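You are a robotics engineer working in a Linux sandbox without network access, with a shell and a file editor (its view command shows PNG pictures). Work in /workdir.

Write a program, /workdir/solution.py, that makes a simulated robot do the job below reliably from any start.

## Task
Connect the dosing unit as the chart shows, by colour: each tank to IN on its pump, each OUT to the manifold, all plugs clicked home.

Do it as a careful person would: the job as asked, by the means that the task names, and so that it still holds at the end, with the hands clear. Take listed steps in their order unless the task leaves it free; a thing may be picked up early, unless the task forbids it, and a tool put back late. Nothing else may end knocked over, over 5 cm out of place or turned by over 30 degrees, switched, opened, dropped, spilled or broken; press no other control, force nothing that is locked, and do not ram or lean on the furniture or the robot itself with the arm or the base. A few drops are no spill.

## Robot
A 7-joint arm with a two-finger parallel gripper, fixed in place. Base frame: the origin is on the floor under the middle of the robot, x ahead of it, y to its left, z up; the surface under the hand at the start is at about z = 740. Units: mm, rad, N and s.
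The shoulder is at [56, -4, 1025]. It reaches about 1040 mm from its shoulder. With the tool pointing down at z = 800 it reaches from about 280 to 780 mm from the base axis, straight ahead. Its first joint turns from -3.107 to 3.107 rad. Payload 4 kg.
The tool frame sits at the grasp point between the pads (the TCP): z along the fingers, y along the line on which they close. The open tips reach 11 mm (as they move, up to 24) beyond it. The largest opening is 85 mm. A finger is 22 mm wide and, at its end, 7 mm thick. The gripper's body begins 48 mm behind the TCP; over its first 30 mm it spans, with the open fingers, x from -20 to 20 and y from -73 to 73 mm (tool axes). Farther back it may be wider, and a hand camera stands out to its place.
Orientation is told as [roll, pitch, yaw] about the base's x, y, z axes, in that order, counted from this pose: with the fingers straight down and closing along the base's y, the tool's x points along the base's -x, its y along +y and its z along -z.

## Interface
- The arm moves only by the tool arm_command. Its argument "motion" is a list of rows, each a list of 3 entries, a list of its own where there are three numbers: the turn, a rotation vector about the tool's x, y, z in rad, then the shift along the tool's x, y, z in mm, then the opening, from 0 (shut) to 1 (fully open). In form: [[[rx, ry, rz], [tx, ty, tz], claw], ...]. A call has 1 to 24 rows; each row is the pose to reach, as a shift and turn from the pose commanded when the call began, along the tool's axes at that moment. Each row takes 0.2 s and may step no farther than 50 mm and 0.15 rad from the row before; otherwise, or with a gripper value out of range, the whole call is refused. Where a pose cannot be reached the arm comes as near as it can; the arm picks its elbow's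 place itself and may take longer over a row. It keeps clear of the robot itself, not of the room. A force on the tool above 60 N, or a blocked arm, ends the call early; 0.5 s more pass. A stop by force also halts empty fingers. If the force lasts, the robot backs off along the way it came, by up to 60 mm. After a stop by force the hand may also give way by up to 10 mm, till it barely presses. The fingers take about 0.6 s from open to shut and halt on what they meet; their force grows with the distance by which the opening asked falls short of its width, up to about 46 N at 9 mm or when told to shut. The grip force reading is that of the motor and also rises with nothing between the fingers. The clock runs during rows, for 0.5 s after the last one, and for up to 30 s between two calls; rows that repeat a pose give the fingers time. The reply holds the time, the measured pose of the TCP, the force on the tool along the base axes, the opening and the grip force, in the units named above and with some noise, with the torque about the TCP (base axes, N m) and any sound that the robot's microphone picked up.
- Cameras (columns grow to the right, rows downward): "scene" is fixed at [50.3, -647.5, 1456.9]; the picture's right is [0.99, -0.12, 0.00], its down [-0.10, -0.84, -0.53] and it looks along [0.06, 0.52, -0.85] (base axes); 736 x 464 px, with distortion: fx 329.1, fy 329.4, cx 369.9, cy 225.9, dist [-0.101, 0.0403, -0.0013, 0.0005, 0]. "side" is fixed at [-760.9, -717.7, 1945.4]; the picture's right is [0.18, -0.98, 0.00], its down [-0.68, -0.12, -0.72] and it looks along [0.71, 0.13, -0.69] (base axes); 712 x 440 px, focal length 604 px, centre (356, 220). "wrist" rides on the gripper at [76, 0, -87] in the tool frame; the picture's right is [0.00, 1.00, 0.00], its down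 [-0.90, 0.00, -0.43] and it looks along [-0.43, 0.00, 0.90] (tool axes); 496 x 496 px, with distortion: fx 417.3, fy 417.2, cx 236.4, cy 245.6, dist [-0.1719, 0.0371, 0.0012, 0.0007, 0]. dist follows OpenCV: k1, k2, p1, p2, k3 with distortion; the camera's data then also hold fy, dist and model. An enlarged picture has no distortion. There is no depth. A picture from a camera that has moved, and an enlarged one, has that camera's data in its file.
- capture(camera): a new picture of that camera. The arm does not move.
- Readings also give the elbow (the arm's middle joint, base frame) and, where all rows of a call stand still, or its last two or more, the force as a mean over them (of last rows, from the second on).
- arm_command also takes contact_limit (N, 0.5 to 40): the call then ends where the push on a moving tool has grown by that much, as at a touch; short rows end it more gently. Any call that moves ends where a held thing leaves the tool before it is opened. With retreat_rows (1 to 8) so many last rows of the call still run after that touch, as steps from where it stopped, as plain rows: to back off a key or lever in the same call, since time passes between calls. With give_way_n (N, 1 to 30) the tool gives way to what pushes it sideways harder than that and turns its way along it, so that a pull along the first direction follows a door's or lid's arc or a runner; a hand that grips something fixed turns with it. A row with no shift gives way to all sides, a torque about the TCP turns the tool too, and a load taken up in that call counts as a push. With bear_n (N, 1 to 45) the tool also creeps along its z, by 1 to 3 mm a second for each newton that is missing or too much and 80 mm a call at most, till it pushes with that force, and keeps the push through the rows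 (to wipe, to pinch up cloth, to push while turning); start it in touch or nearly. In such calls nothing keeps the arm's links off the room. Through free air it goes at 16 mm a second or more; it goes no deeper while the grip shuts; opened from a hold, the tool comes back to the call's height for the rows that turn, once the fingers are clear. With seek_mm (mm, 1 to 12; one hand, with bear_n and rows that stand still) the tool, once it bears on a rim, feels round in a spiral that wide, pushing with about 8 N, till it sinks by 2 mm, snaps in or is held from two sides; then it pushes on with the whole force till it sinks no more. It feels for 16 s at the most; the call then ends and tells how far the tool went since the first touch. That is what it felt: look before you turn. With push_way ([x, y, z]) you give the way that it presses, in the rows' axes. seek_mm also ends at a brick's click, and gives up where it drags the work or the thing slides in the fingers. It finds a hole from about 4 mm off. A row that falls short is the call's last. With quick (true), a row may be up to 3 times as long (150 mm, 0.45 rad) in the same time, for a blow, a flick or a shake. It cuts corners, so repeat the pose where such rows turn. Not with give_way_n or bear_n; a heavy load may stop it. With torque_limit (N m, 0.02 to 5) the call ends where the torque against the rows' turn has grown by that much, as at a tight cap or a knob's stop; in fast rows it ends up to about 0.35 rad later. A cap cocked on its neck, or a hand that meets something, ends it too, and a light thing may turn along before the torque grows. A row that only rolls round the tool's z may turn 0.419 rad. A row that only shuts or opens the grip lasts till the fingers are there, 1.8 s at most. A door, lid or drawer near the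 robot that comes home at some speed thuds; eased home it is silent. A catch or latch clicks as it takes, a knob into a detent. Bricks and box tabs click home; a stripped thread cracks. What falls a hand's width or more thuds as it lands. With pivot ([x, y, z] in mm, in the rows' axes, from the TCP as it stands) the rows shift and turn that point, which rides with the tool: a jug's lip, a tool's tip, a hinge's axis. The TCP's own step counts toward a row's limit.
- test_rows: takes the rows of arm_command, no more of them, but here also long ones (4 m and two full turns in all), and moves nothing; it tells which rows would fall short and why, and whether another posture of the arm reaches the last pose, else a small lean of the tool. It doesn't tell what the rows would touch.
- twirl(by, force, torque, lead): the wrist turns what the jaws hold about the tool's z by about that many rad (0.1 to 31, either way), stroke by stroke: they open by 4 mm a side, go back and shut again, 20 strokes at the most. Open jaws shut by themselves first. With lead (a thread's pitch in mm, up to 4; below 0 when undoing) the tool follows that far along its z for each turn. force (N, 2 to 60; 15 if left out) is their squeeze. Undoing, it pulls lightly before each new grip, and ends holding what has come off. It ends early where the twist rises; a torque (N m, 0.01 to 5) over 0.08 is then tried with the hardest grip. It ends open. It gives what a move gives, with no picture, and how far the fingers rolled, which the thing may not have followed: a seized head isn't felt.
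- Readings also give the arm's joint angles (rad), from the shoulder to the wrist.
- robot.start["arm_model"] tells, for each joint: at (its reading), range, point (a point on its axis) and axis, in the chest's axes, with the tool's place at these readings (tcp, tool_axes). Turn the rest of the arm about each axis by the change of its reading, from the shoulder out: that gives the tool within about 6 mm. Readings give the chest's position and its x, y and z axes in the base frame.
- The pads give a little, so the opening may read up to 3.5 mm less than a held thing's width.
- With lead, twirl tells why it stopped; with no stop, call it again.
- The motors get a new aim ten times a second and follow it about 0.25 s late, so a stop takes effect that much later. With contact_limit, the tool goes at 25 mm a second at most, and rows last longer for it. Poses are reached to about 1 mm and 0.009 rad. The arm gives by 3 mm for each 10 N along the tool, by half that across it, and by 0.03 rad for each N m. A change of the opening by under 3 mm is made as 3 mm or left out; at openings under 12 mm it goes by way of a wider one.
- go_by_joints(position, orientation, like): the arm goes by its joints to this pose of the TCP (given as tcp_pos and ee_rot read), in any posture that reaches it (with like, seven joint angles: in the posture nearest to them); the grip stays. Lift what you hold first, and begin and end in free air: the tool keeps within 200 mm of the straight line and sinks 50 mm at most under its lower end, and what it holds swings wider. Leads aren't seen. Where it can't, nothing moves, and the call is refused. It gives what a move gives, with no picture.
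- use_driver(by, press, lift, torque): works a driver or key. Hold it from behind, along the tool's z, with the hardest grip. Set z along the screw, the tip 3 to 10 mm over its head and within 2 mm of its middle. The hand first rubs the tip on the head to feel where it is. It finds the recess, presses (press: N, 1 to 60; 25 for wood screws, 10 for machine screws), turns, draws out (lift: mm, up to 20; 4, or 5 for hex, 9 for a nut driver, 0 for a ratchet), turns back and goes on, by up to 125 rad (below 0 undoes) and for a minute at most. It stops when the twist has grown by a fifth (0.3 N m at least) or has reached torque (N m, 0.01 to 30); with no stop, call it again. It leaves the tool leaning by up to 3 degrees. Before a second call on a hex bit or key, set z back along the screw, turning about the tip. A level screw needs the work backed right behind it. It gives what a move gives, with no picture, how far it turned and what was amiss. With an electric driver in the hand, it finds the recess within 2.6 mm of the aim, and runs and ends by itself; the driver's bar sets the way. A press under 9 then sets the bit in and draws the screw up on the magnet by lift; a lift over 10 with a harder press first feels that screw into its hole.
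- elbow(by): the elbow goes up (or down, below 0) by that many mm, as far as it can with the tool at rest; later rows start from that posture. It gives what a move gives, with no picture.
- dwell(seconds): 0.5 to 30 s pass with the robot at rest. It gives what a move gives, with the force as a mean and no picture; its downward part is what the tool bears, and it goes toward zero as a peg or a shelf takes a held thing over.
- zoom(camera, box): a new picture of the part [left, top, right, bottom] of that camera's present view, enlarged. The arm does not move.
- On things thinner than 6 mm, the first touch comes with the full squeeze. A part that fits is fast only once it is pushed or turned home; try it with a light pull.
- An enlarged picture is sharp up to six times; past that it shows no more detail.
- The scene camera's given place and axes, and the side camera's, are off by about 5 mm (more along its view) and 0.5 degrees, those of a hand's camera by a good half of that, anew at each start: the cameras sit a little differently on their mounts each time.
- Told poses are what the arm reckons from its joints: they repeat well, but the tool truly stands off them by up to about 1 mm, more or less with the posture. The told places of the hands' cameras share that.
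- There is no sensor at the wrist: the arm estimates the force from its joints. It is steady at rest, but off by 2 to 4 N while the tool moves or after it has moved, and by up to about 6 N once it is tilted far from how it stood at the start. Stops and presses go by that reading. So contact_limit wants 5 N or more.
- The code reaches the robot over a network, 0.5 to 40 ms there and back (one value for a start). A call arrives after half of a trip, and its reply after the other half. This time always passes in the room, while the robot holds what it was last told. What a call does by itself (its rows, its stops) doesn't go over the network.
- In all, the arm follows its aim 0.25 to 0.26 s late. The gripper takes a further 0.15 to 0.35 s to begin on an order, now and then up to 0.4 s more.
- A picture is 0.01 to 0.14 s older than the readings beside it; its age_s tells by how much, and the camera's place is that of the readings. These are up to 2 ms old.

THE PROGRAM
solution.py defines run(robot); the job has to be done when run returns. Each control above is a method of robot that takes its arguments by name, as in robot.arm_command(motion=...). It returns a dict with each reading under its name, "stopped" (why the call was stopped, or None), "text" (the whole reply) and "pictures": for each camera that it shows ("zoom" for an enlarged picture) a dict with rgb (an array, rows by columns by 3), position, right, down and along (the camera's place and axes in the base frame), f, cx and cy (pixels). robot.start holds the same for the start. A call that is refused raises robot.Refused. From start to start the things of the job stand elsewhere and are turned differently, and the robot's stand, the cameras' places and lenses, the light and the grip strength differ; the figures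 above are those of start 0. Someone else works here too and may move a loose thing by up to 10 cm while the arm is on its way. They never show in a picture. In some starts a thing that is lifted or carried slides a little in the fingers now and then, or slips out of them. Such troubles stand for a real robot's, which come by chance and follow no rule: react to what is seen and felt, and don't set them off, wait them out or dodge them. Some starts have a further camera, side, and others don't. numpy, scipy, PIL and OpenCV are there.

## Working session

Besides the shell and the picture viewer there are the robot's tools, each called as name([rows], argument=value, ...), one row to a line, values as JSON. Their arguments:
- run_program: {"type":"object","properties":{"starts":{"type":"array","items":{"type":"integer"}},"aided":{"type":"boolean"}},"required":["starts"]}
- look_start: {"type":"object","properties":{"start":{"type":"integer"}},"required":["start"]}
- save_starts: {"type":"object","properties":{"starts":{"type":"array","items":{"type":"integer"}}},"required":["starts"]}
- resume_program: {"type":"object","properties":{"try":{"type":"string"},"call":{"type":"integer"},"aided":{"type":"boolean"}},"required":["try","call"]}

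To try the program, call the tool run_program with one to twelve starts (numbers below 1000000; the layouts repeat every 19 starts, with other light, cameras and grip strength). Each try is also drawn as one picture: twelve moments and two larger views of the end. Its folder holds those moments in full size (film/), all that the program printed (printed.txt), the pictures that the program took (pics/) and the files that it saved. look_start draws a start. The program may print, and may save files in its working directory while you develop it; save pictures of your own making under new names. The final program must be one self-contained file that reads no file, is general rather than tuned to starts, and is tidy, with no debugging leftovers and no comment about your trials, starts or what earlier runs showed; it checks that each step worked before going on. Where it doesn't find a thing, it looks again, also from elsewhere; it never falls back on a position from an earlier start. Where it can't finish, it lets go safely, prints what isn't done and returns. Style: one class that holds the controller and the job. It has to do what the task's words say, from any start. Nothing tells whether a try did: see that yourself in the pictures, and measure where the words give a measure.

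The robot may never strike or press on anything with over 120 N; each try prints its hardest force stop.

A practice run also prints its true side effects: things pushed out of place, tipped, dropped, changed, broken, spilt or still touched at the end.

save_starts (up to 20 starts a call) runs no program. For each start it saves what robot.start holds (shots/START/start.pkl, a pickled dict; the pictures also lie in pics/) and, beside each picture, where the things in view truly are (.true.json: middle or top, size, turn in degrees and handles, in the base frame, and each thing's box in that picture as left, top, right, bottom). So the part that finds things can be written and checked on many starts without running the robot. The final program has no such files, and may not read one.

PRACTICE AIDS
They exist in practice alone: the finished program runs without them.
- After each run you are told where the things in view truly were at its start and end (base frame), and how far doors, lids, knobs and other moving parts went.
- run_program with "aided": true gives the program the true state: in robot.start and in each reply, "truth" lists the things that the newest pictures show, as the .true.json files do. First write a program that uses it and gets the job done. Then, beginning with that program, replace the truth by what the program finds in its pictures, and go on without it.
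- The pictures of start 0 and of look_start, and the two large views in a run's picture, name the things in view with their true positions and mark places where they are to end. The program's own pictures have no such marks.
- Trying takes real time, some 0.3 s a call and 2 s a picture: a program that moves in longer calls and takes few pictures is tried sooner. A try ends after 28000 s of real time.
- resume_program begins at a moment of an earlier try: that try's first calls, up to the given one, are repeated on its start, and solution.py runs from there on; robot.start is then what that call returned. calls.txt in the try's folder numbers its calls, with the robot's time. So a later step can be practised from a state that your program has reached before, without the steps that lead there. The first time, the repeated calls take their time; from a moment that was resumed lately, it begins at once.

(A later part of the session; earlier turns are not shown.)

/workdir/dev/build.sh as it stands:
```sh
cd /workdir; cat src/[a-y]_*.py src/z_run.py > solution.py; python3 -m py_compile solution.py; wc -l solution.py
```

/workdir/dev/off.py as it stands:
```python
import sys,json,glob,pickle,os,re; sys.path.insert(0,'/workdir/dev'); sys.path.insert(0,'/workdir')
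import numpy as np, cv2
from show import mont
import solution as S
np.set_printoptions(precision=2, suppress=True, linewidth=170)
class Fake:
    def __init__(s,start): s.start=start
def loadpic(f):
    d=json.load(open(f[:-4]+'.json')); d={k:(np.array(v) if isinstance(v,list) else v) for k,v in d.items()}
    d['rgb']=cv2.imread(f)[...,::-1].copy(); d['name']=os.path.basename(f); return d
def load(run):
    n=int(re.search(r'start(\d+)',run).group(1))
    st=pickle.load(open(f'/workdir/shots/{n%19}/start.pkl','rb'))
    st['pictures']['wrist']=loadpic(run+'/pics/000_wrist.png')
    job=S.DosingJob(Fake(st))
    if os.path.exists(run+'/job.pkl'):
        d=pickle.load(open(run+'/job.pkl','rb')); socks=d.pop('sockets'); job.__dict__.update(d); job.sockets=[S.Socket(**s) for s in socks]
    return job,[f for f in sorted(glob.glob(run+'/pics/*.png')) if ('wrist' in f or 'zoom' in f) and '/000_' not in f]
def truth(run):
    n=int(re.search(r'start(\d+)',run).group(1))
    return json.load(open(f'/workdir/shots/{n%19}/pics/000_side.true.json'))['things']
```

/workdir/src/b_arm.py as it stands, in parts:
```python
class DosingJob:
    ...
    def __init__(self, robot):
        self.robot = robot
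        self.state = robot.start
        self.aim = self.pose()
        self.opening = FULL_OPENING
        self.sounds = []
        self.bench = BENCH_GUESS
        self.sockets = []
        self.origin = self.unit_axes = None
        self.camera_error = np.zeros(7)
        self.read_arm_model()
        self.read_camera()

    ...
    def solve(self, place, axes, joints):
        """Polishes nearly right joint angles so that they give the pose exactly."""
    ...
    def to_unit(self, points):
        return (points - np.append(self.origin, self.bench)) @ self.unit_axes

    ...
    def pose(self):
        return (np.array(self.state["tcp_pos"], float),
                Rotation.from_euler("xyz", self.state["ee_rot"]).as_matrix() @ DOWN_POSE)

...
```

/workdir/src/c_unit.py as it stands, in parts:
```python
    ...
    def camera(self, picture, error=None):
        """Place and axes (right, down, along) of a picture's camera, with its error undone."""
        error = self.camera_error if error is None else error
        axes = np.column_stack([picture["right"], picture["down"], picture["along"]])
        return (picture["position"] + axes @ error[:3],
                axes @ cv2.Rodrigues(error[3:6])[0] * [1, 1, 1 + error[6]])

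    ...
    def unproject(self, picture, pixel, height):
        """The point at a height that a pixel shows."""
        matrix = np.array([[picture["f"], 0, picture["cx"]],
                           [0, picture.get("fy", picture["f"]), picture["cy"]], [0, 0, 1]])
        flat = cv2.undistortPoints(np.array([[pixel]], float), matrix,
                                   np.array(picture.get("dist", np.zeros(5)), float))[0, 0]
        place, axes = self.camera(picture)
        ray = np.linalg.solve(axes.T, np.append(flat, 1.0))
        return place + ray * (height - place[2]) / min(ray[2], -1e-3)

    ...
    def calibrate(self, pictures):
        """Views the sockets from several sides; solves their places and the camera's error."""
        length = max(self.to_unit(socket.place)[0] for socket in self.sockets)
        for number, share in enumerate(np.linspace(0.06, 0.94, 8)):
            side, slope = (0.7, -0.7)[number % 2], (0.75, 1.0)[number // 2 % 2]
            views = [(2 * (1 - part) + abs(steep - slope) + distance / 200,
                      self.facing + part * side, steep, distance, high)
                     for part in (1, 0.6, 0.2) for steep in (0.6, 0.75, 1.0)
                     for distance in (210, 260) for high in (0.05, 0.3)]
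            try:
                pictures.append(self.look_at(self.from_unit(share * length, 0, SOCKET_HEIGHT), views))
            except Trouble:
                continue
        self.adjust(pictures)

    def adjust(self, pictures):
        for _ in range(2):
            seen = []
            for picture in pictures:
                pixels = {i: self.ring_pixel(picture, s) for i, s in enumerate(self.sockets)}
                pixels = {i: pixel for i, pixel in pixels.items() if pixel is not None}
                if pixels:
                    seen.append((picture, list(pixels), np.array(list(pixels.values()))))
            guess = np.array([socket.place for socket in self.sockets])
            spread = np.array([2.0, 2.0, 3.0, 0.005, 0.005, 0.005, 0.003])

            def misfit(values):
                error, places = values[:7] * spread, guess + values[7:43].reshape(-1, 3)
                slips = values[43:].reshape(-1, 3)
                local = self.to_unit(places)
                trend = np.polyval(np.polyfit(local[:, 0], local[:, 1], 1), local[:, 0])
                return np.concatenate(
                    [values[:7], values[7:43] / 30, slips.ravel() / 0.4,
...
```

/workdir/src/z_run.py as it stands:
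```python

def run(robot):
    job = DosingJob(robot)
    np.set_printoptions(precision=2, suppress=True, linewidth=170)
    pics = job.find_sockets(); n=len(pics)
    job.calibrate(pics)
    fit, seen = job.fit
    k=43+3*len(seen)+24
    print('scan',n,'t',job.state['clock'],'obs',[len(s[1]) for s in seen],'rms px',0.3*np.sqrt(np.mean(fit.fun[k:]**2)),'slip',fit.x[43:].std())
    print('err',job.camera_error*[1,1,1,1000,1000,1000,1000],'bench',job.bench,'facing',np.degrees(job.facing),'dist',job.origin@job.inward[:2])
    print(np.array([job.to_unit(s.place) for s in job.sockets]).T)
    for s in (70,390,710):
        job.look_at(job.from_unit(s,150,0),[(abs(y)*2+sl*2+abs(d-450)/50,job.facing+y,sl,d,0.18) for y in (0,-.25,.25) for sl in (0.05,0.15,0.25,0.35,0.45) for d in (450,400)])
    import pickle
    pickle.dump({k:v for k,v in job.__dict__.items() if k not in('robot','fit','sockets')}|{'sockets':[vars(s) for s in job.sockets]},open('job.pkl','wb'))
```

View /workdir/dev/v.png

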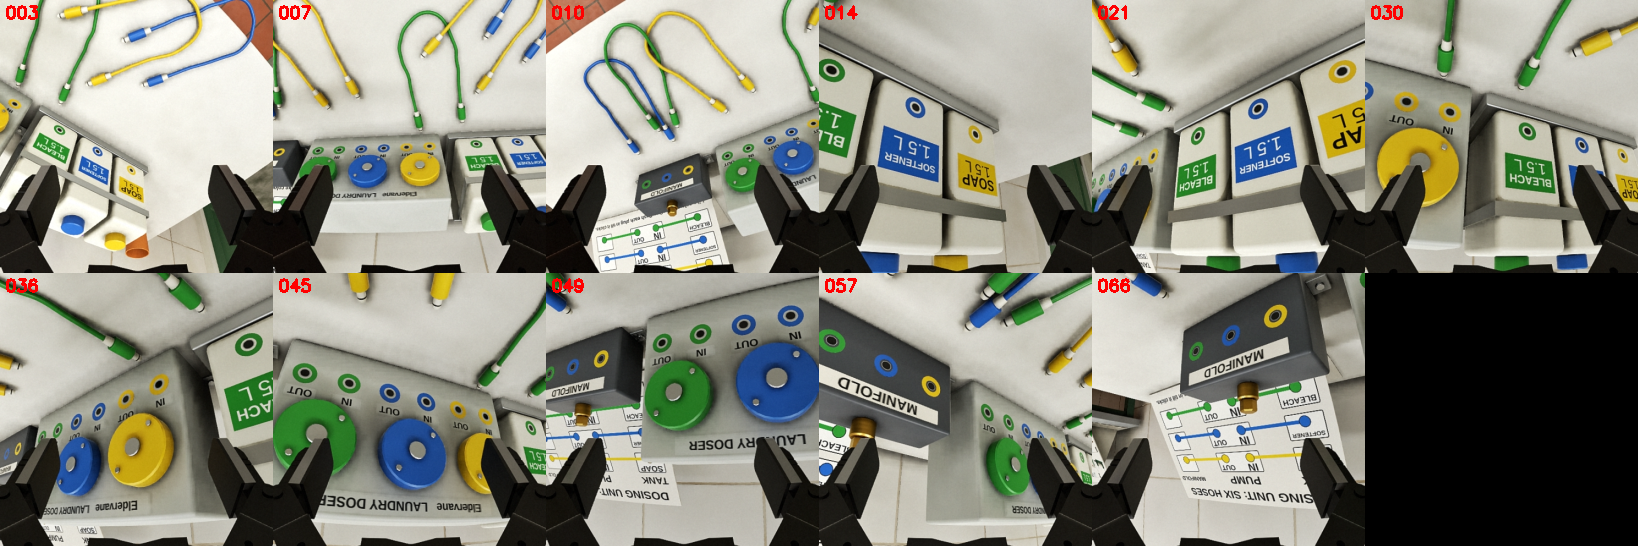

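```bash
cd /workdir; python3 - <<'E'
s=open('src/c_unit.py').read()
s=s.replace("""        for number, share in enumerate(np.linspace(0.06, 0.94, 8)):
            side, slope = (0.7, -0.7)[number % 2], (0.75, 1.0)[number // 2 % 2]
""","""        stations = [(0.08, 0.7, 0.75), (0.3, 0.7, 1.0), (0.55, 0.7, 0.75),
                    (0.45, -0.7, 0.75), (0.7, -0.7, 1.0), (0.92, -0.7, 0.75)]
        if self.to_unit(self.pose()[0])[0] > length / 2:
            stations.reverse()
        for share, side, slope in stations:
""")
s=s.replace("""        return (picture["position"] + axes @ error[:3],
                axes @ cv2.Rodrigues(error[3:6])[0] * [1, 1, 1 + error[6]])""","""        return picture["position"] + axes @ error[:3], axes @ cv2.Rodrigues(error[3:])[0]""")
s=s.replace("ray = np.linalg.solve(axes.T, np.append(flat, 1.0))","ray = axes @ np.append(flat, 1.0)")
s=s.replace("0.005, 0.005, 0.005, 0.003]","0.005, 0.005, 0.005]").replace("[:7]","[:6]").replace("[7:43]","[6:42]").replace("[43:]","[42:]").replace("43 + 3","42 + 3")
open('src/c_unit.py','w').write(s)
s=open('src/b_arm.py').read().replace("np.zeros(7)","np.zeros(6)");open('src/b_arm.py','w').write(s)
s=open('src/z_run.py').read().replace("43","42").replace("1000,1000,1000,1000","1000,1000,1000").replace("    print(np.array([job.to_unit(s.place) for s in job.sockets]).T)","    print(np.array([job.to_unit(s.place) for s in job.sockets]).T[0])");open('src/z_run.py','w').write(s)
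E
sh dev/build.sh
```

```text
690 solution.py
```

run_program(starts=[21,26,31,32,34,36])

```text
start 21: the program ran to its end; ended at 84 s after 50 calls; force stops 0; side effects: none; picture: runs/008_start21/film.png
truly, at the start (base frame, mm): blue hose middle [16.0, 446.0, 743.0]; blue hose plug middle [96.0, 549.0, 748.0], turned -58.0 degrees; blue hose plug middle [143.0, 472.0, 748.0], turned -58.0 degrees; yellow hose middle [200.0, 354.0, 744.0]; yellow hose plug middle [254.0, 472.0, 748.0], turned -45.0 degrees; yellow hose plug middle [318.0, 408.0, 748.0], turned -45.0 degrees; green hose middle [199.0, 442.0, 746.0]; green hose plug middle [273.0, 553.0, 748.0], turned -58.0 degrees; green hose plug middle [321.0, 476.0, 748.0], turned -58.0 degrees; yellow hose middle [331.0, 317.0, 744.0]; yellow hose plug middle [435.0, 395.0, 748.0], turned -74.0 degrees; yellow hose plug middle [461.0, 308.0, 748.0], turned -74.0 degrees; green hose middle [432.0, 204.0, 746.0]; green hose plug middle [528.0, 301.0, 748.0], turned -63.0 degrees; green hose plug middle [565.0, 192.0, 749.0], turned -75.0 degrees; blue hose middle [525.0, 161.0, 744.0]
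truly, at the end (base frame, mm): blue hose middle [16.0, 446.0, 743.0]; blue hose plug middle [96.0, 549.0, 748.0], turned -58.0 degrees; blue hose plug middle [143.0, 472.0, 748.0], turned -58.0 degrees; yellow hose middle [200.0, 354.0, 744.0]; yellow hose plug middle [254.0, 472.0, 748.0], turned -45.0 degrees; yellow hose plug middle [318.0, 408.0, 748.0], turned -45.0 degrees; green hose middle [199.0, 442.0, 746.0]; green hose plug middle [273.0, 553.0, 748.0], turned -58.0 degrees; green hose plug middle [321.0, 476.0, 748.0], turned -58.0 degrees; yellow hose middle [331.0, 317.0, 744.0]; yellow hose plug middle [435.0, 395.0, 748.0], turned -74.0 degrees; yellow hose plug middle [461.0, 308.0, 748.0], turned -74.0 degrees; green hose middle [432.0, 204.0, 746.0]; green hose plug middle [528.0, 301.0, 748.0], turned -63.0 degrees; green hose plug middle [565.0, 192.0, 749.0], turned -75.0 degrees; blue hose middle [525.0, 161.0, 744.0]
scan 4 t 54.2 obs [1, 7, 8, 5, 3, 5, 7, 8, 7, 3] rms px 0.04693328908561293 slip 0.08362656614240949
err [ 1.94  1.02 -3.14 -3.22  1.56 -0.72] bench 740.0022189594421 facing 45.03576250654199 dist 659.5207415094561
[ -0.   277.36 324.33 605.07  89.97 371.41 418.4  659.98 179.87 465.39 512.41 714.95]

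start 26: the program ran to its end; ended at 53 s after 44 calls; force stops 0; side effects: none; picture: runs/008_start26/film.png
truly, at the start (base frame, mm): blue hose middle [59.0, 498.0, 746.0]; blue hose plug middle [74.0, 627.0, 748.0], turned -25.0 degrees; blue hose plug middle [130.0, 597.0, 749.0], turned -16.0 degrees; yellow hose middle [65.0, 532.0, 748.0]; yellow hose plug middle [142.0, 640.0, 749.0], turned -54.0 degrees; yellow hose plug middle [190.0, 559.0, 748.0], turned -57.0 degrees; green hose middle [241.0, 329.0, 744.0]; green hose plug middle [288.0, 450.0, 748.0], turned -41.0 degrees; green hose plug middle [356.0, 390.0, 748.0], turned -40.0 degrees; yellow hose middle [323.0, 315.0, 746.0]; yellow hose plug middle [348.0, 441.0, 748.0], turned -31.0 degrees; yellow hose plug middle [424.0, 398.0, 748.0], turned -31.0 degrees; green hose middle [375.0, 174.0, 744.0]; green hose plug middle [391.0, 303.0, 748.0], turned -27.0 degrees; green hose plug middle [471.0, 262.0, 748.0], turned -27.0 degrees; blue hose middle [557.0, 112.0, 744.0]
truly, at the end (base frame, mm): blue hose middle [59.0, 498.0, 746.0]; blue hose plug middle [74.0, 627.0, 748.0], turned -25.0 degrees; blue hose plug middle [130.0, 597.0, 749.0], turned -16.0 degrees; yellow hose middle [65.0, 532.0, 748.0]; yellow hose plug middle [142.0, 640.0, 749.0], turned -54.0 degrees; yellow hose plug middle [190.0, 559.0, 748.0], turned -57.0 degrees; green hose middle [241.0, 329.0, 744.0]; green hose plug middle [288.0, 450.0, 748.0], turned -41.0 degrees; green hose plug middle [356.0, 390.0, 748.0], turned -40.0 degrees; yellow hose middle [323.0, 315.0, 746.0]; yellow hose plug middle [348.0, 441.0, 748.0], turned -31.0 degrees; yellow hose plug middle [424.0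, 398.0, 748.0], turned -31.0 degrees; green hose middle [375.0, 174.0, 744.0]; green hose plug middle [391.0, 303.0, 748.0], turned -27.0 degrees; green hose plug middle [471.0, 262.0, 748.0], turned -27.0 degrees; blue hose middle [557.0, 112.0, 744.0]
scan 3 t 36.2 obs [4, 10, 7, 3, 5, 7, 9, 6, 3] rms px 0.06695615578762908 slip 0.13655791318588345
err [-2.94 -0.39  0.15 -1.35  5.14 -1.45] bench 741.4623045932199 facing 44.94717106921164 dist 658.5526720242887
[ -0.   277.24 324.21 604.58  89.94 371.23 418.18 659.42 180.07 465.13 512.12 714.4 ]

start 31: the program ran to its end; ended at 83 s after 42 calls; force stops 0; side effects: none; picture: runs/008_start31/film.png
truly, at the start (base frame, mm): blue hose middle [420.0, 229.0, 744.0]; blue hose plug middle [522.0, 311.0, 748.0], turned -71.0 degrees; blue hose plug middle [550.0, 225.0, 748.0], turned -71.0 degrees; yellow hose middle [341.0, 158.0, 746.0]; yellow hose plug middle [470.0, 155.0, 749.0], turned -111.0 degrees; yellow hose plug middle [439.0, 73.0, 748.0], turned -112.0 degrees; green hose middle [419.0, 8.0, 748.0]; green hose plug middle [523.0, 91.0, 748.0], turned -75.0 degrees; green hose plug middle [545.0, 4.0, 748.0], turned -75.0 degrees; yellow hose middle [345.0, -166.0, 746.0]; yellow hose plug middle [475.0, -130.0, 748.0], turned -94.0 degrees; yellow hose plug middle [455.0, -237.0, 754.0], turned -102.0 degrees; green hose middle [402.0, -245.0, 744.0]; green hose plug middle [526.0, -288.0, 748.0], turned -129.0 degrees; green hose plug middle [468.0, -357.0, 748.0], turned -129.0 degrees; blue hose middle [455.0, -469.0, 744.0]
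truly, at the end (base frame, mm): blue hose middle [420.0, 229.0, 744.0]; blue hose plug middle [522.0, 311.0, 748.0], turned -71.0 degrees; blue hose plug middle [550.0, 225.0, 748.0], turned -71.0 degrees; yellow hose middle [341.0, 158.0, 746.0]; yellow hose plug middle [470.0, 155.0, 749.0], turned -111.0 degrees; yellow hose plug middle [439.0, 73.0, 748.0], turned -112.0 degrees; green hose middle [419.0, 8.0, 748.0]; green hose plug middle [523.0, 91.0, 748.0], turned -75.0 degrees; green hose plug middle [545.0, 4.0, 748.0], turned -75.0 degrees; yellow hose middle [345.0, -166.0, 746.0]; yellow hose plug middle [475.0, -130.0, 748.0], turned -94.0 degrees; yellow hose plug middle [455.0, -237.0, 754.0], turned -102.0 degrees; green hose middle [402.0, -245.0, 744.0]; green hose plug middle [526.0, -288.0, 748.0], turned -129.0 degrees; green hose plug middle [468.0, -357.0, 748.0], turned -129.0 degrees; blue hose middle [455.0, -469.0, 744.0]
scan 3 t 45.1 obs [4, 8, 8, 3, 6, 7, 7, 5, 3] rms px 0.08905910274996148 slip 0.09530199650745784
err [ 0.05 -1.77 -0.64  0.57 -0.05  2.81] bench 740.6077187025256 facing 0.053587871298400785 dist 609.712235777221
[ -0.   277.61 324.64 605.58  90.03 371.64 418.67 660.48 180.09 465.71 512.81 715.74]

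start 32: the program ran to its end; ended at 84 s after 47 calls; force stops 0; side effects: none; picture: runs/008_start32/film.png
truly, at the start (base frame, mm): blue hose middle [421.0, 365.0, 744.0]; blue hose plug middle [551.0, 372.0, 748.0], turned -107.0 degrees; blue hose plug middle [525.0, 286.0, 748.0], turned -107.0 degrees; yellow hose middle [329.0, 104.0, 744.0]; yellow hose plug middle [416.0, 201.0, 748.0], turned -61.0 degrees; yellow hose plug middle [455.0, 125.0, 748.0], turned -60.0 degrees; green hose middle [340.0, -97.0, 744.0]; green hose plug middle [436.0, 4.0, 748.0], turned -62.0 degrees; green hose plug middle [473.0, -115.0, 748.0], turned -75.0 degrees; yellow hose middle [328.0, -18.0, 750.0]; yellow hose plug middle [465.0, -4.0, 759.0], turned -104.0 degrees; yellow hose plug middle [423.0, -108.0, 748.0], turned -110.0 degrees; green hose middle [323.0, -288.0, 744.0]; green hose plug middle [427.0, -212.0, 748.0], turned -73.0 degrees; green hose plug middle [448.0, -280.0, 748.0], turned -65.0 degrees; blue hose middle [318.0, -488.0, 745.0]
truly, at the end (base frame, mm): blue hose middle [421.0, 365.0, 744.0]; blue hose plug middle [551.0, 372.0, 748.0], turned -107.0 degrees; blue hose plug middle [525.0, 286.0, 748.0], turned -107.0 degrees; yellow hose middle [329.0, 104.0, 744.0]; yellow hose plug middle [416.0, 201.0, 748.0], turned -61.0 degrees; yellow hose plug middle [455.0, 125.0, 748.0], turned -60.0 degrees; green hose middle [340.0, -97.0, 744.0]; green hose plug middle [436.0, 4.0, 748.0], turned -62.0 degrees; green hose plug middle [473.0, -115.0, 748.0], turned -75.0 degrees; yellow hose middle [328.0, -18.0, 750.0]; yellow hose plug middle [465.0, -4.0, 759.0], turned -104.0 degrees; yellow hose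 plug middle [423.0, -108.0, 748.0], turned -110.0 degrees; green hose middle [323.0, -288.0, 744.0]; green hose plug middle [427.0, -212.0, 748.0], turned -73.0 degrees; green hose plug middle [448.0, -280.0, 748.0], turned -65.0 degrees; blue hose middle [318.0, -488.0, 745.0]
scan 4 t 46.2 obs [2, 5, 9, 7, 3, 6, 8, 7, 5, 3] rms px 0.07409500114576116 slip 0.11435008180056926
err [ 0.93 -1.25  2.26 -1.09  2.95  0.56] bench 741.4382727288885 facing -0.0015678032627666446 dist 609.6665259761104
[  0.   277.02 323.99 604.24  89.78 370.97 417.95 659.14 179.76 464.9  511.83 713.97]

start 34: the program ran to its end; ended at 83 s after 45 calls; force stops 0; side effects: none; picture: runs/008_start34/film.png
truly, at the start (base frame, mm): blue hose middle [409.0, 307.0, 744.0]; blue hose plug middle [508.0, 393.0, 748.0], turned -70.0 degrees; blue hose plug middle [539.0, 308.0, 748.0], turned -69.0 degrees; yellow hose middle [395.0, 163.0, 748.0]; yellow hose plug middle [506.0, 201.0, 748.0], turned 122.0 degrees; yellow hose plug middle [508.0, 161.0, 750.0], turned 74.0 degrees; green hose middle [375.0, 113.0, 744.0]; green hose plug middle [504.0, 138.0, 748.0], turned -98.0 degrees; green hose plug middle [488.0, 50.0, 748.0], turned -99.0 degrees; yellow hose middle [379.0, -109.0, 745.0]; yellow hose plug middle [479.0, -40.0, 748.0], turned -67.0 degrees; yellow hose plug middle [514.0, -123.0, 748.0], turned -67.0 degrees; green hose middle [294.0, -102.0, 744.0]; green hose plug middle [423.0, -87.0, 748.0], turned -104.0 degrees; green hose plug middle [402.0, -175.0, 748.0], turned -104.0 degrees; blue hose middle [421.0, -271.0, 744.0]
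truly, at the end (base frame, mm): blue hose middle [409.0, 307.0, 744.0]; blue hose plug middle [508.0, 393.0, 748.0], turned -70.0 degrees; blue hose plug middle [539.0, 308.0, 748.0], turned -69.0 degrees; yellow hose middle [395.0, 163.0, 748.0]; yellow hose plug middle [506.0, 201.0, 748.0], turned 122.0 degrees; yellow hose plug middle [508.0, 161.0, 750.0], turned 74.0 degrees; green hose middle [375.0, 113.0, 744.0]; green hose plug middle [504.0, 138.0, 748.0], turned -98.0 degrees; green hose plug middle [488.0, 50.0, 748.0], turned -99.0 degrees; yellow hose middle [379.0, -109.0, 745.0]; yellow hose plug middle [479.0, -40.0, 748.0], turned -67.0 degrees; yellow hose plug middle [514.0, -123.0, 748.0], turned -67.0 degrees; green hose middle [294.0, -102.0, 744.0]; green hose plug middle [423.0, -87.0, 748.0], turned -104.0 degrees; green hose plug middle [402.0, -175.0, 748.0], turned -104.0 degrees; blue hose middle [421.0, -271.0, 744.0]
scan 3 t 45.0 obs [6, 9, 6, 4, 7, 8, 7, 5, 3] rms px 0.07135384290933104 slip 0.13876375566755017
err [ 0.44  1.46  1.78 -3.36 -0.45 -2.31] bench 741.3551396829724 facing 0.11605329197347658 dist 608.3955906586989
[  0.   276.56 323.48 603.51  89.61 370.39 417.34 658.41 179.43 464.29 511.26 713.62]

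start 36: the program ran to its end; ended at 127 s after 59 calls; force stops 0; side effects: none; picture: runs/008_start36/film.png
truly, at the start (base frame, mm): blue hose middle [267.0, 284.0, 744.0]; blue hose plug middle [388.0, 331.0, 748.0], turned -89.0 degrees; blue hose plug middle [389.0, 241.0, 748.0], turned -89.0 degrees; yellow hose middle [374.0, 180.0, 744.0]; yellow hose plug middle [504.0, 192.0, 748.0], turned -107.0 degrees; yellow hose plug middle [479.0, 106.0, 748.0], turned -107.0 degrees; green hose middle [374.0, -5.0, 744.0]; green hose plug middle [476.0, 50.0, 748.0], turned -68.0 degrees; green hose plug middle [509.0, -34.0, 748.0], turned -68.0 degrees; yellow hose middle [296.0, -78.0, 744.0]; yellow hose plug middle [426.0, -74.0, 748.0], turned -108.0 degrees; yellow hose plug middle [397.0, -159.0, 748.0], turned -108.0 degrees; green hose middle [359.0, -237.0, 744.0]; green hose plug middle [483.0, -199.0, 748.0], turned -93.0 degrees; green hose plug middle [478.0, -289.0, 748.0], turned -93.0 degrees; blue hose middle [384.0, -415.0, 744.0]
truly, at the end (base frame, mm): blue hose middle [267.0, 284.0, 744.0]; blue hose plug middle [388.0, 331.0, 748.0], turned -89.0 degrees; blue hose plug middle [389.0, 241.0, 748.0], turned -89.0 degrees; yellow hose middle [374.0, 180.0, 744.0]; yellow hose plug middle [504.0, 192.0, 748.0], turned -107.0 degrees; yellow hose plug middle [479.0, 106.0, 748.0], turned -107.0 degrees; green hose middle [374.0, -5.0, 744.0]; green hose plug middle [476.0, 50.0, 748.0], turned -68.0 degrees; green hose plug middle [509.0, -34.0, 748.0], turned -68.0 degrees; yellow hose middle [296.0, -78.0, 744.0]; yellow hose plug middle [426.0, -74.0, 748.0], turned -108.0 degrees; yellow hose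 plug middle [397.0, -159.0, 748.0], turned -108.0 degrees; green hose middle [359.0, -237.0, 744.0]; green hose plug middle [483.0, -199.0, 748.0], turned -93.0 degrees; green hose plug middle [478.0, -289.0, 748.0], turned -93.0 degrees; blue hose middle [384.0, -415.0, 744.0]
scan 7 t 85.2 obs [5, 7, 2, 6, 3, 9, 4, 6, 7, 7, 5, 3] rms px 0.10753996581339606 slip 0.1447730015545094
err [ 2.07  0.18  0.54 -3.01 -5.52 -4.4 ] bench 741.4989924841561 facing 0.04119787937958123 dist 559.4426721789848
[  0.   277.33 324.28 604.79  89.89 371.35 418.32 659.75 179.9  465.29 512.34 714.69]
```

```bash
cd /workdir && cat src/a_head.py && cat src/b_arm.py
```

```text
"""Connects the six hoses of the dosing unit, by colour: tank to IN, OUT to the manifold.

All seeing is done with the wrist camera. Lengths are in mm, angles in rad, points in the base
frame. "Unit coordinates" are (along the row of sockets, out from their face, up from the bench).
"""
from dataclasses import dataclass

import cv2
import numpy as np
from scipy.ndimage import map_coordinates
from scipy.optimize import least_squares
from scipy.spatial.transform import Rotation

UP = np.array([0.0, 0.0, 1.0])
DOWN_POSE = np.diag([-1.0, 1.0, -1.0])
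FULL_OPENING = 85.0
SWIVELS = np.radians(np.arange(-60.0, 61.0, 5.0))
STAND_POLE = np.array([-58.0, 165.0])

COLOURS = ("yellow", "blue", "green")
HUES = np.array([53.0, 215.0, 122.0], np.float32)
HUE_WIDTHS = np.array([20.0, 28.0, 40.0], np.float32)
SATURATIONS = np.array([0.82, 0.75, 0.68], np.float32)

ROLES = ("tank", "IN", "OUT", "manifold")
BENCH_GUESS = 740.0
SOCKET_HEIGHT = 45.0
RING_RADII = (7.2, 12.2)

# A plug is a coloured barrel with a nipple ahead of it and a white collar behind it.
BARREL_RADIUS, BARREL_HALF = 8.0, 14.0
NIPPLE_LENGTH, COLLAR_LENGTH, COLLAR_RADIUS = 14.0, 10.0, 5.5
HOSE_RADIUS, HOSE_LENGTH = 3.0, 385.0


class Trouble(Exception):
    """A step did not work out; the job can go on from a fresh look."""


@dataclass(eq=False)
class Socket:
    colour: int
    role: str
    place: np.ndarray
    filled: bool = False

    def __str__(self):
        return f"{COLOURS[self.colour]} {self.role}"


@dataclass(eq=False)
class Plug:
    colour: int
    centre: np.ndarray
    axis: np.ndarray
    score: float = 0.0

    @property
    def yaw(self):
        return np.arctan2(self.axis[1], self.axis[0])

    @property
    def tail(self):
        return self.centre - (BARREL_HALF + COLLAR_LENGTH) * self.axis


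def unit(v):
    return v / np.maximum(np.linalg.norm(v, axis=-1, keepdims=True), 1e-9)


def wrap(angle):
    return (angle + np.pi) % (2 * np.pi) - np.pi


def heading(yaw, pitch=0.0):
    return np.stack([np.cos(yaw) * np.cos(pitch), np.sin(yaw) * np.cos(pitch),
                     np.sin(pitch) + 0 * yaw], -1)


def turn(axis, angle):
    """Rotation matrices about x, y or z (axis 0, 1 or 2)."""
    angle = np.asarray(angle, float)
    i, j = (axis + 1) % 3, (axis + 2) % 3
    m = np.zeros(angle.shape + (3, 3))
    m[..., axis, axis] = 1
    m[..., i, i] = m[..., j, j] = np.cos(angle)
    m[..., j, i] = np.sin(angle)
    m[..., i, j] = -np.sin(angle)
    return m


def hand_axes(yaw, lean):
    """Tool axes with the fingers leaning from straight down toward yaw, the camera behind."""
    return turn(2, yaw) @ turn(1, -lean) @ DOWN_POSE


def sample(image, pixels):
    """Values of a one-channel image at (column, row) places; 0 outside it."""
    return map_coordinates(image, [pixels[..., 1], pixels[..., 0]], order=1)


class DosingJob:
    """Controller and job."""

    def __init__(self, robot):
        self.robot = robot
        self.state = robot.start
        self.aim = self.pose()
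        self.opening = FULL_OPENING
        self.sounds = []
        self.bench = BENCH_GUESS
        self.sockets = []
        self.origin = self.unit_axes = None
        self.camera_error = np.zeros(6)
        self.read_arm_model()
        self.read_camera()

    # ------------------------------------------------------------------ kinematics

    def read_arm_model(self):
        """Brings the arm's joint axes to the base frame, with all joints at zero."""
        model = self.state["arm_model"]
        chest = np.array(self.state["chest axes"]).T
        origin = np.array(self.state["chest position"])
        self.low, self.high = np.array(model["range"]).T
        self.pivots = np.array(model["point"]) @ chest.T + origin
        self.axes = unit(np.array(model["axis"]) @ chest.T)
        self.home = chest @ model["tcp"] + origin, chest @ np.array(model["tool_axes"]).T
        place, axes, self.pivots, self.axes = self.forward(-np.array(model["at"]))
        self.home = place, axes
        self.shoulder = np.append(self.pivots[0, :2], self.pivots[1, 2])
        self.lengths = np.diff([*self.pivots[1::2, 2], place[2]])

    def forward(self, joints):
        """TCP, tool axes, and a point and the direction of each joint's axis."""
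        rotation, shift, points, axes = np.eye(3), np.zeros(3), [], []
        for point, axis, angle in zip(self.pivots, self.axes, joints):
            points.append(rotation @ point + shift)
            axes.append(rotation @ axis)
            step = cv2.Rodrigues(axis * angle)[0]
            shift = shift + rotation @ (point - step @ point)
            rotation = rotation @ step
        return (rotation @ self.home[0] + shift, rotation @ self.home[1],
                np.array(points), np.array(axes))

    def postures(self, place, axes):
        """Joint angles for each elbow swivel and both wrist flips, and what each costs."""
        upper, fore, hand = self.lengths
        reach = place - hand * axes[:, 2] - self.shoulder
        span = np.linalg.norm(reach)
        ahead = reach / span
        left = unit(np.cross(UP, ahead))
        along = (upper ** 2 - fore ** 2 + span ** 2) / (2 * span)
        out = np.sqrt(max(upper ** 2 - along ** 2, 1.0))
        elbow = along * ahead + out * (np.outer(np.cos(SWIVELS), np.cross(ahead, left))
                                       + np.outer(np.sin(SWIVELS), left))
        q1, q2 = np.arctan2(elbow[:, 1], elbow[:, 0]), np.arccos(unit(elbow)[:, 2])
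        frame = turn(2, q1) @ turn(1, q2)
        forearm = np.einsum("nji,nj->ni", frame, unit(reach - elbow))
        q3 = -np.arctan2(forearm[:, 1], forearm[:, 0])
        q4 = np.arccos(np.clip(forearm[:, 2], -1, 1))
        frame = frame @ turn(2, -q3) @ turn(1, q4)
        wrist = frame.transpose(0, 2, 1) @ axes @ self.home[1].T
        q5 = -np.arctan2(wrist[:, 1, 2], wrist[:, 0, 2])
        q6 = np.arccos(np.clip(wrist[:, 2, 2], -1, 1))
        q7 = -np.arctan2(wrist[:, 2, 1], -wrist[:, 2, 0])
        joints = wrap(np.vstack([np.stack([q1, q2, q3, q4, q5, q6, q7], 1),
                                 np.stack([q1, q2, q3, q4, q5 + np.pi, -q6, q7 + np.pi], 1)]))
        margin = np.minimum(joints - self.low, self.high - joints) * [1, 1, 1, 4, 1, 1, 1]
        bend = np.abs(joints[:, 5])
        elbow = np.tile(elbow + self.shoulder, (2, 1))
        pole = np.linalg.norm(elbow[:, :2] - STAND_POLE, axis=1)
        cost = (1.5 * np.tile(SWIVELS, 2) ** 2 + 8 * (np.maximum(0, 0.5 - margin) ** 2).sum(1)
                + 8 * np.maximum(0, 0.6 - bend) ** 2 + 6 * np.maximum(0, 0.35 - joints[:, 1]) ** 2
                + (np.maximum(0, 220 - pole) / 60) ** 2)
        cost[(margin.min(1) < 0.14) | (bend < 0.2) | (joints[:, 1] < 0.1) | (pole < 150)
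             | (elbow[:, 2] < self.bench + 380) | (span > upper + fore - 12)] = np.inf
        return joints, cost

    @staticmethod
    def between(start, end):
        """Poses at small steps on the straight way from start to end, without the first."""
        twist = Rotation.from_matrix(start[1].T @ end[1]).as_rotvec()
        shift = end[0] - start[0]
        count = int(max(np.linalg.norm(shift) / 50, np.linalg.norm(twist) / 0.25)) + 1
        return [(start[0] + part * shift, start[1] @ cv2.Rodrigues(part * twist)[0])
                for part in np.arange(1, count + 1) / count]

    def plan(self, poses, first=None, pull=0.0):
        """Smoothly joined postures through the poses, as (cost, joints at each pose, whole way).

        With first, the way begins in that posture; with pull, near the present one. None if no
        such way exists.
        """
        way, marks = [poses[0]], [0]
        for start, end in zip(poses, poses[1:]):
            way += self.between(start, end)
            marks.append(len(way) - 1)
        if first is None:
            joints, total = self.postures(*way[0])
            total = total + pull * np.abs(joints - self.joints()).sum(1)
        else:
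            joints, total = np.array([first]), np.zeros(1)
        layers, links = [joints], []
        for pose in way[1:]:
            joints, cost = self.postures(*pose)
            step = np.abs(joints[:, None] - layers[-1][None])
            options = total + np.where(step.max(2) < 0.8, (step ** 2).sum(2), np.inf)
            links.append(options.argmin(1))
            total = options.min(1) + cost * 3 / len(way)
            layers.append(joints)
            if not np.isfinite(total).any():
                return None
        if not np.isfinite(total).any():
            return None
        picks = [total.argmin()]
        for link in reversed(links):
            picks.append(link[picks[-1]])
        chain = [layer[pick] for layer, pick in zip(layers, reversed(picks))]
        return total.min(), [chain[mark] for mark in marks], list(zip(way, chain))

    def solve(self, place, axes, joints):
        """Polishes nearly right joint angles so that they give the pose exactly."""
        for _ in range(4):
            at, facing, points, spins = self.forward(joints)
            error = np.append((place - at) / 300, Rotation.from_matrix(axes @ facing.T).as_rotvec())
            jacobian = np.vstack([np.cross(spins, at - points).T / 300, spins.T])
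            joints = joints + jacobian.T @ np.linalg.solve(
                jacobian @ jacobian.T + 1e-4 * np.eye(6), error)
        return joints

    # ------------------------------------------------------------------ obstacles

    @staticmethod
    def tip_length(opening):
        """How far the finger tips reach beyond the TCP."""
        return 24.0 - 57.0 + np.sqrt(57.0 ** 2 - (opening / 2 - 6.0) ** 2)

    def hand_points(self, opening):
        """Points on the surface of the hand and wrist, in the tool frame."""
        tip, gap = self.tip_length(opening), opening / 2
        sections = [(tip, 11, gap, gap + 7), (tip - 12, 11, gap, gap + 8),
                    (tip - 24, 11, gap, gap + 14), (tip - 36, 12, gap, gap + 20),
                    (tip - 46, 17, gap, gap + 26), (tip - 58, 19, 0, gap / 2 + 48),
                    (-48, 20, 0, gap / 4 + 63), (-62, 20, 0, gap / 4 + 63),
                    (-78, 20, 0, gap / 4 + 63)]
        points = [(x * wide, side * y, z) for z, wide, inner, outer in sections
                  for x in (-1, 0, 1) for side in (-1, 1) for y in np.linspace(inner, outer, 3)]
        points += [(radius * np.cos(a), radius * np.sin(a), z)
                   for z, radius in ((-80, 38), (-105, 39), (-135, 40), (-170, 45), (-220, 45),
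                                     (-270, 47), (-320, 50))
                   for a in np.arange(12) * np.pi / 6]
        for xs, wide, zs in (((-54, -38), 20, (-88, -110, -135)), ((62, 102), 17, (-75, -115)),
                             ((50, 86), 47, (-140, -190))):
            points += [(x, y, z) for x in xs for y in (-wide, 0, wide) for z in zs]
        return np.array(points, float)

    def to_unit(self, points):
        return (points - np.append(self.origin, self.bench)) @ self.unit_axes

    def from_unit(self, along, out, height):
        return np.append(self.origin, self.bench) + self.unit_axes @ [along, out, height]

    def obstacles(self):
        """The unit, the things behind it and the seated plugs, as boxes in unit coordinates."""
        at = {role: sorted(self.to_unit(s.place)[0] for s in self.sockets if s.role == role)
              for role in ROLES}
        tanks, manifold = at["tank"], at["manifold"]
        boxes = [(tanks[0] - 60, manifold[-1] + 40, 0, 0, 135),
                 (tanks[0] - 60, at["OUT"][-1] + 35, 0, 0, 220),
                 (tanks[0] - 60, tanks[-1] + 55, 9, 0, 26),
                 (tanks[0] - 60, tanks[-1] + 55, 4, 125, 155),
                 (tanks[0] - 400, tanks[0], -40, 0, 160),
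                 (at["OUT"][-1], manifold[-1] + 500, -30, 0, 200),
                 (at["IN"][-1], manifold[-1] + 500, -80, 0, 400)]
        for pair in zip(at["IN"], at["OUT"]):
            middle = np.mean(pair)
            boxes += [(middle - 36, middle + 36, 18, 80, 151), (middle - 28, middle + 28, 22, 92, 138)]
        for socket in self.sockets:
            if socket.filled:
                along = self.to_unit(socket.place)[0]
                boxes.append((along - 8, along + 8, 40, SOCKET_HEIGHT - 8, SOCKET_HEIGHT + 8))
        boxes = np.array(boxes, float)
        back = np.where(boxes[:, 3] == SOCKET_HEIGHT - 8, 0.0, -600.0)
        return np.stack([boxes[:, 0], back, boxes[:, 3]], 1), boxes[:, [1, 2, 4]]

    def clearance(self, points, boxes=None):
        """How far the nearest of the points (last but one axis) stays from any obstacle."""
        if not self.sockets:
            return (points[..., 2] - self.bench - 230).min(-1)
        low, high = boxes or self.obstacles()
        local = self.to_unit(points)[..., None, :]
        return np.maximum(low - local, local - high).max(-1).min((-1, -2))

    def swing_is_clear(self, start, end, floor):
        """Whether the hand stays clear, and over the floor height, on a straight joint move."""
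        shape = self.hand_points(self.opening)
        frames = [self.forward(start + part * (end - start))
                  for part in np.linspace(0, 1, int(np.abs(end - start).max() / 0.06) + 3)]
        hands = np.array([shape @ axes.T + place for place, axes, _, _ in frames])
        gaps, lows = self.clearance(hands), hands[..., 2].min(1)
        pole = min(np.linalg.norm(points[3, :2] - STAND_POLE) for _, _, points, _ in frames)
        return (gaps.min() > min(25.0, gaps[0] - 2, gaps[-1] - 2) and pole > 120
                and lows.min() > min(floor, lows[0] - 3, lows[-1] - 3))

    # ------------------------------------------------------------------ moving

    def pose(self):
        return (np.array(self.state["tcp_pos"], float),
                Rotation.from_euler("xyz", self.state["ee_rot"]).as_matrix() @ DOWN_POSE)

    def joints(self):
        return np.array(self.state["joint angles"], float)

    def take(self, reply, aim):
        """Keeps a reply, the sounds in it, and the pose that is commanded after it."""
        self.state = reply
        if reply.get("heard"):
            self.sounds.append(str(reply["heard"]))
        reached = self.pose()
        settled = not reply["stopped"] and np.linalg.norm(reached[0] - aim[0]) < 3
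        self.aim = aim if settled else reached
        return reply

    def swing(self, place, axes, joints):
        """One move by the joints into the given posture."""
        angles = Rotation.from_matrix(axes @ DOWN_POSE).as_euler("xyz")
        try:
            reply = self.robot.go_by_joints(position=place.tolist(), orientation=angles.tolist(),
                                            like=joints.tolist())
        except self.robot.Refused as refusal:
            raise Trouble(f"a move was refused: {refusal}") from None
        if self.take(reply, (place, axes))["stopped"]:
            raise Trouble(f"a move stopped: {reply['stopped']}")

    def follow(self, way, slack):
        """Goes along a planned way in as few joint moves as keep the TCP within slack of it."""
        places = np.array([pose[0] for pose, _ in way])
        starts, legs = places[:-1], np.diff(places, axis=0)
        done = 0
        while done < len(way) - 1:
            here = self.joints()
            for goal in range(len(way) - 1, done, -1):
                pose, joints = way[goal]
                joints = self.solve(*pose, joints)
                track = np.array([self.forward(here + part * (joints - here))[0]
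                                  for part in np.linspace(0.1, 0.9, 7)])[:, None] - starts
                share = np.clip((track * legs).sum(2) / ((legs ** 2).sum(1) + 1e-6), 0, 1)
                stray = np.linalg.norm(track - share[..., None] * legs, axis=2).min(1).max()
                if stray < slack and self.swing_is_clear(here, joints, self.bench + 70):
                    break
            self.swing(*pose, joints)
            done = goal

    def travel(self, place, axes, joints=None):
        """Takes the empty hand through free air to a pose, by way of high poses if need be."""
        if joints is None:
            options, cost = self.postures(place, axes)
            if not np.isfinite(cost).any():
                raise Trouble("a pose is out of reach")
            joints = options[np.argmin(cost + 0.4 * np.abs(options - self.joints()).sum(1))]
        goal = self.solve(place, axes, joints)
        floor = self.bench + 80
        if self.swing_is_clear(self.joints(), goal, floor):
            return self.swing(place, axes, goal)
        direct = self.plan([(place, axes), self.pose()], first=joints)
        if direct and np.abs(direct[1][-1] - self.joints()).max() < 0.8:
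            shape = self.hand_points(self.opening)
            gaps = self.clearance(np.array([shape @ r.T + p for (p, r), _ in direct[2]]))
            if gaps.min() > min(25.0, gaps[0] - 2, gaps[-1] - 2):
                return self.follow(direct[2][::-1], 15.0)
        for height in (200, 280, 360, 430):
            rise = self.climb(self.pose(), self.joints(), height)
            fall = self.climb((place, axes), joints, height)
            if rise and fall and self.swing_is_clear(rise[-1][1], fall[-1][1], floor + 40):
                self.follow(rise, 20.0)
                self.swing(*fall[-1][0], self.solve(*fall[-1][0], fall[-1][1]))
                return self.follow(fall[::-1], 20.0)
        raise Trouble("found no free way for the arm")

    def climb(self, pose, joints, height):
        """A planned way from a posture up to a height over the bench, away from the unit."""
        place, axes = pose
        top = np.append(place[:2], max(place[2], self.bench + height))
        if self.sockets:
            top = top + self.unit_axes[:, 1] * max(0.0, 90 - self.to_unit(top)[1])
        upright = hand_axes(np.arctan2(-axes[0, 1], axes[1, 1]), 0.0)
        for facing in (axes, upright):
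            found = self.plan([pose, (top, facing)], first=joints)
            if found:
                return found[2]
        return None

    def slide(self, place, axes=None, step=30.0, **options):
        """A short straight move of the TCP."""
        start, facing = self.aim
        axes = facing if axes is None else axes
        shift = facing.T @ (place - start)
        twist = Rotation.from_matrix(facing.T @ axes).as_rotvec()
        count = min(24, int(max(np.linalg.norm(shift) / step, np.linalg.norm(twist) / 0.1)) + 1)
        rows = [[(twist * part).tolist(), (shift * part).tolist(), self.opening / FULL_OPENING]
                for part in np.arange(1, count + 1) / count]
        return self.take(self.robot.arm_command(motion=rows, **options), (place, axes))

    def set_opening(self, opening):
        """Opens or shuts the fingers and gives the width that they reach."""
        self.opening = float(opening)
        return self.slide(self.aim[0])["grip_width"]

    def settle(self):
        self.take(self.robot.dwell(seconds=0.5), self.aim)
```

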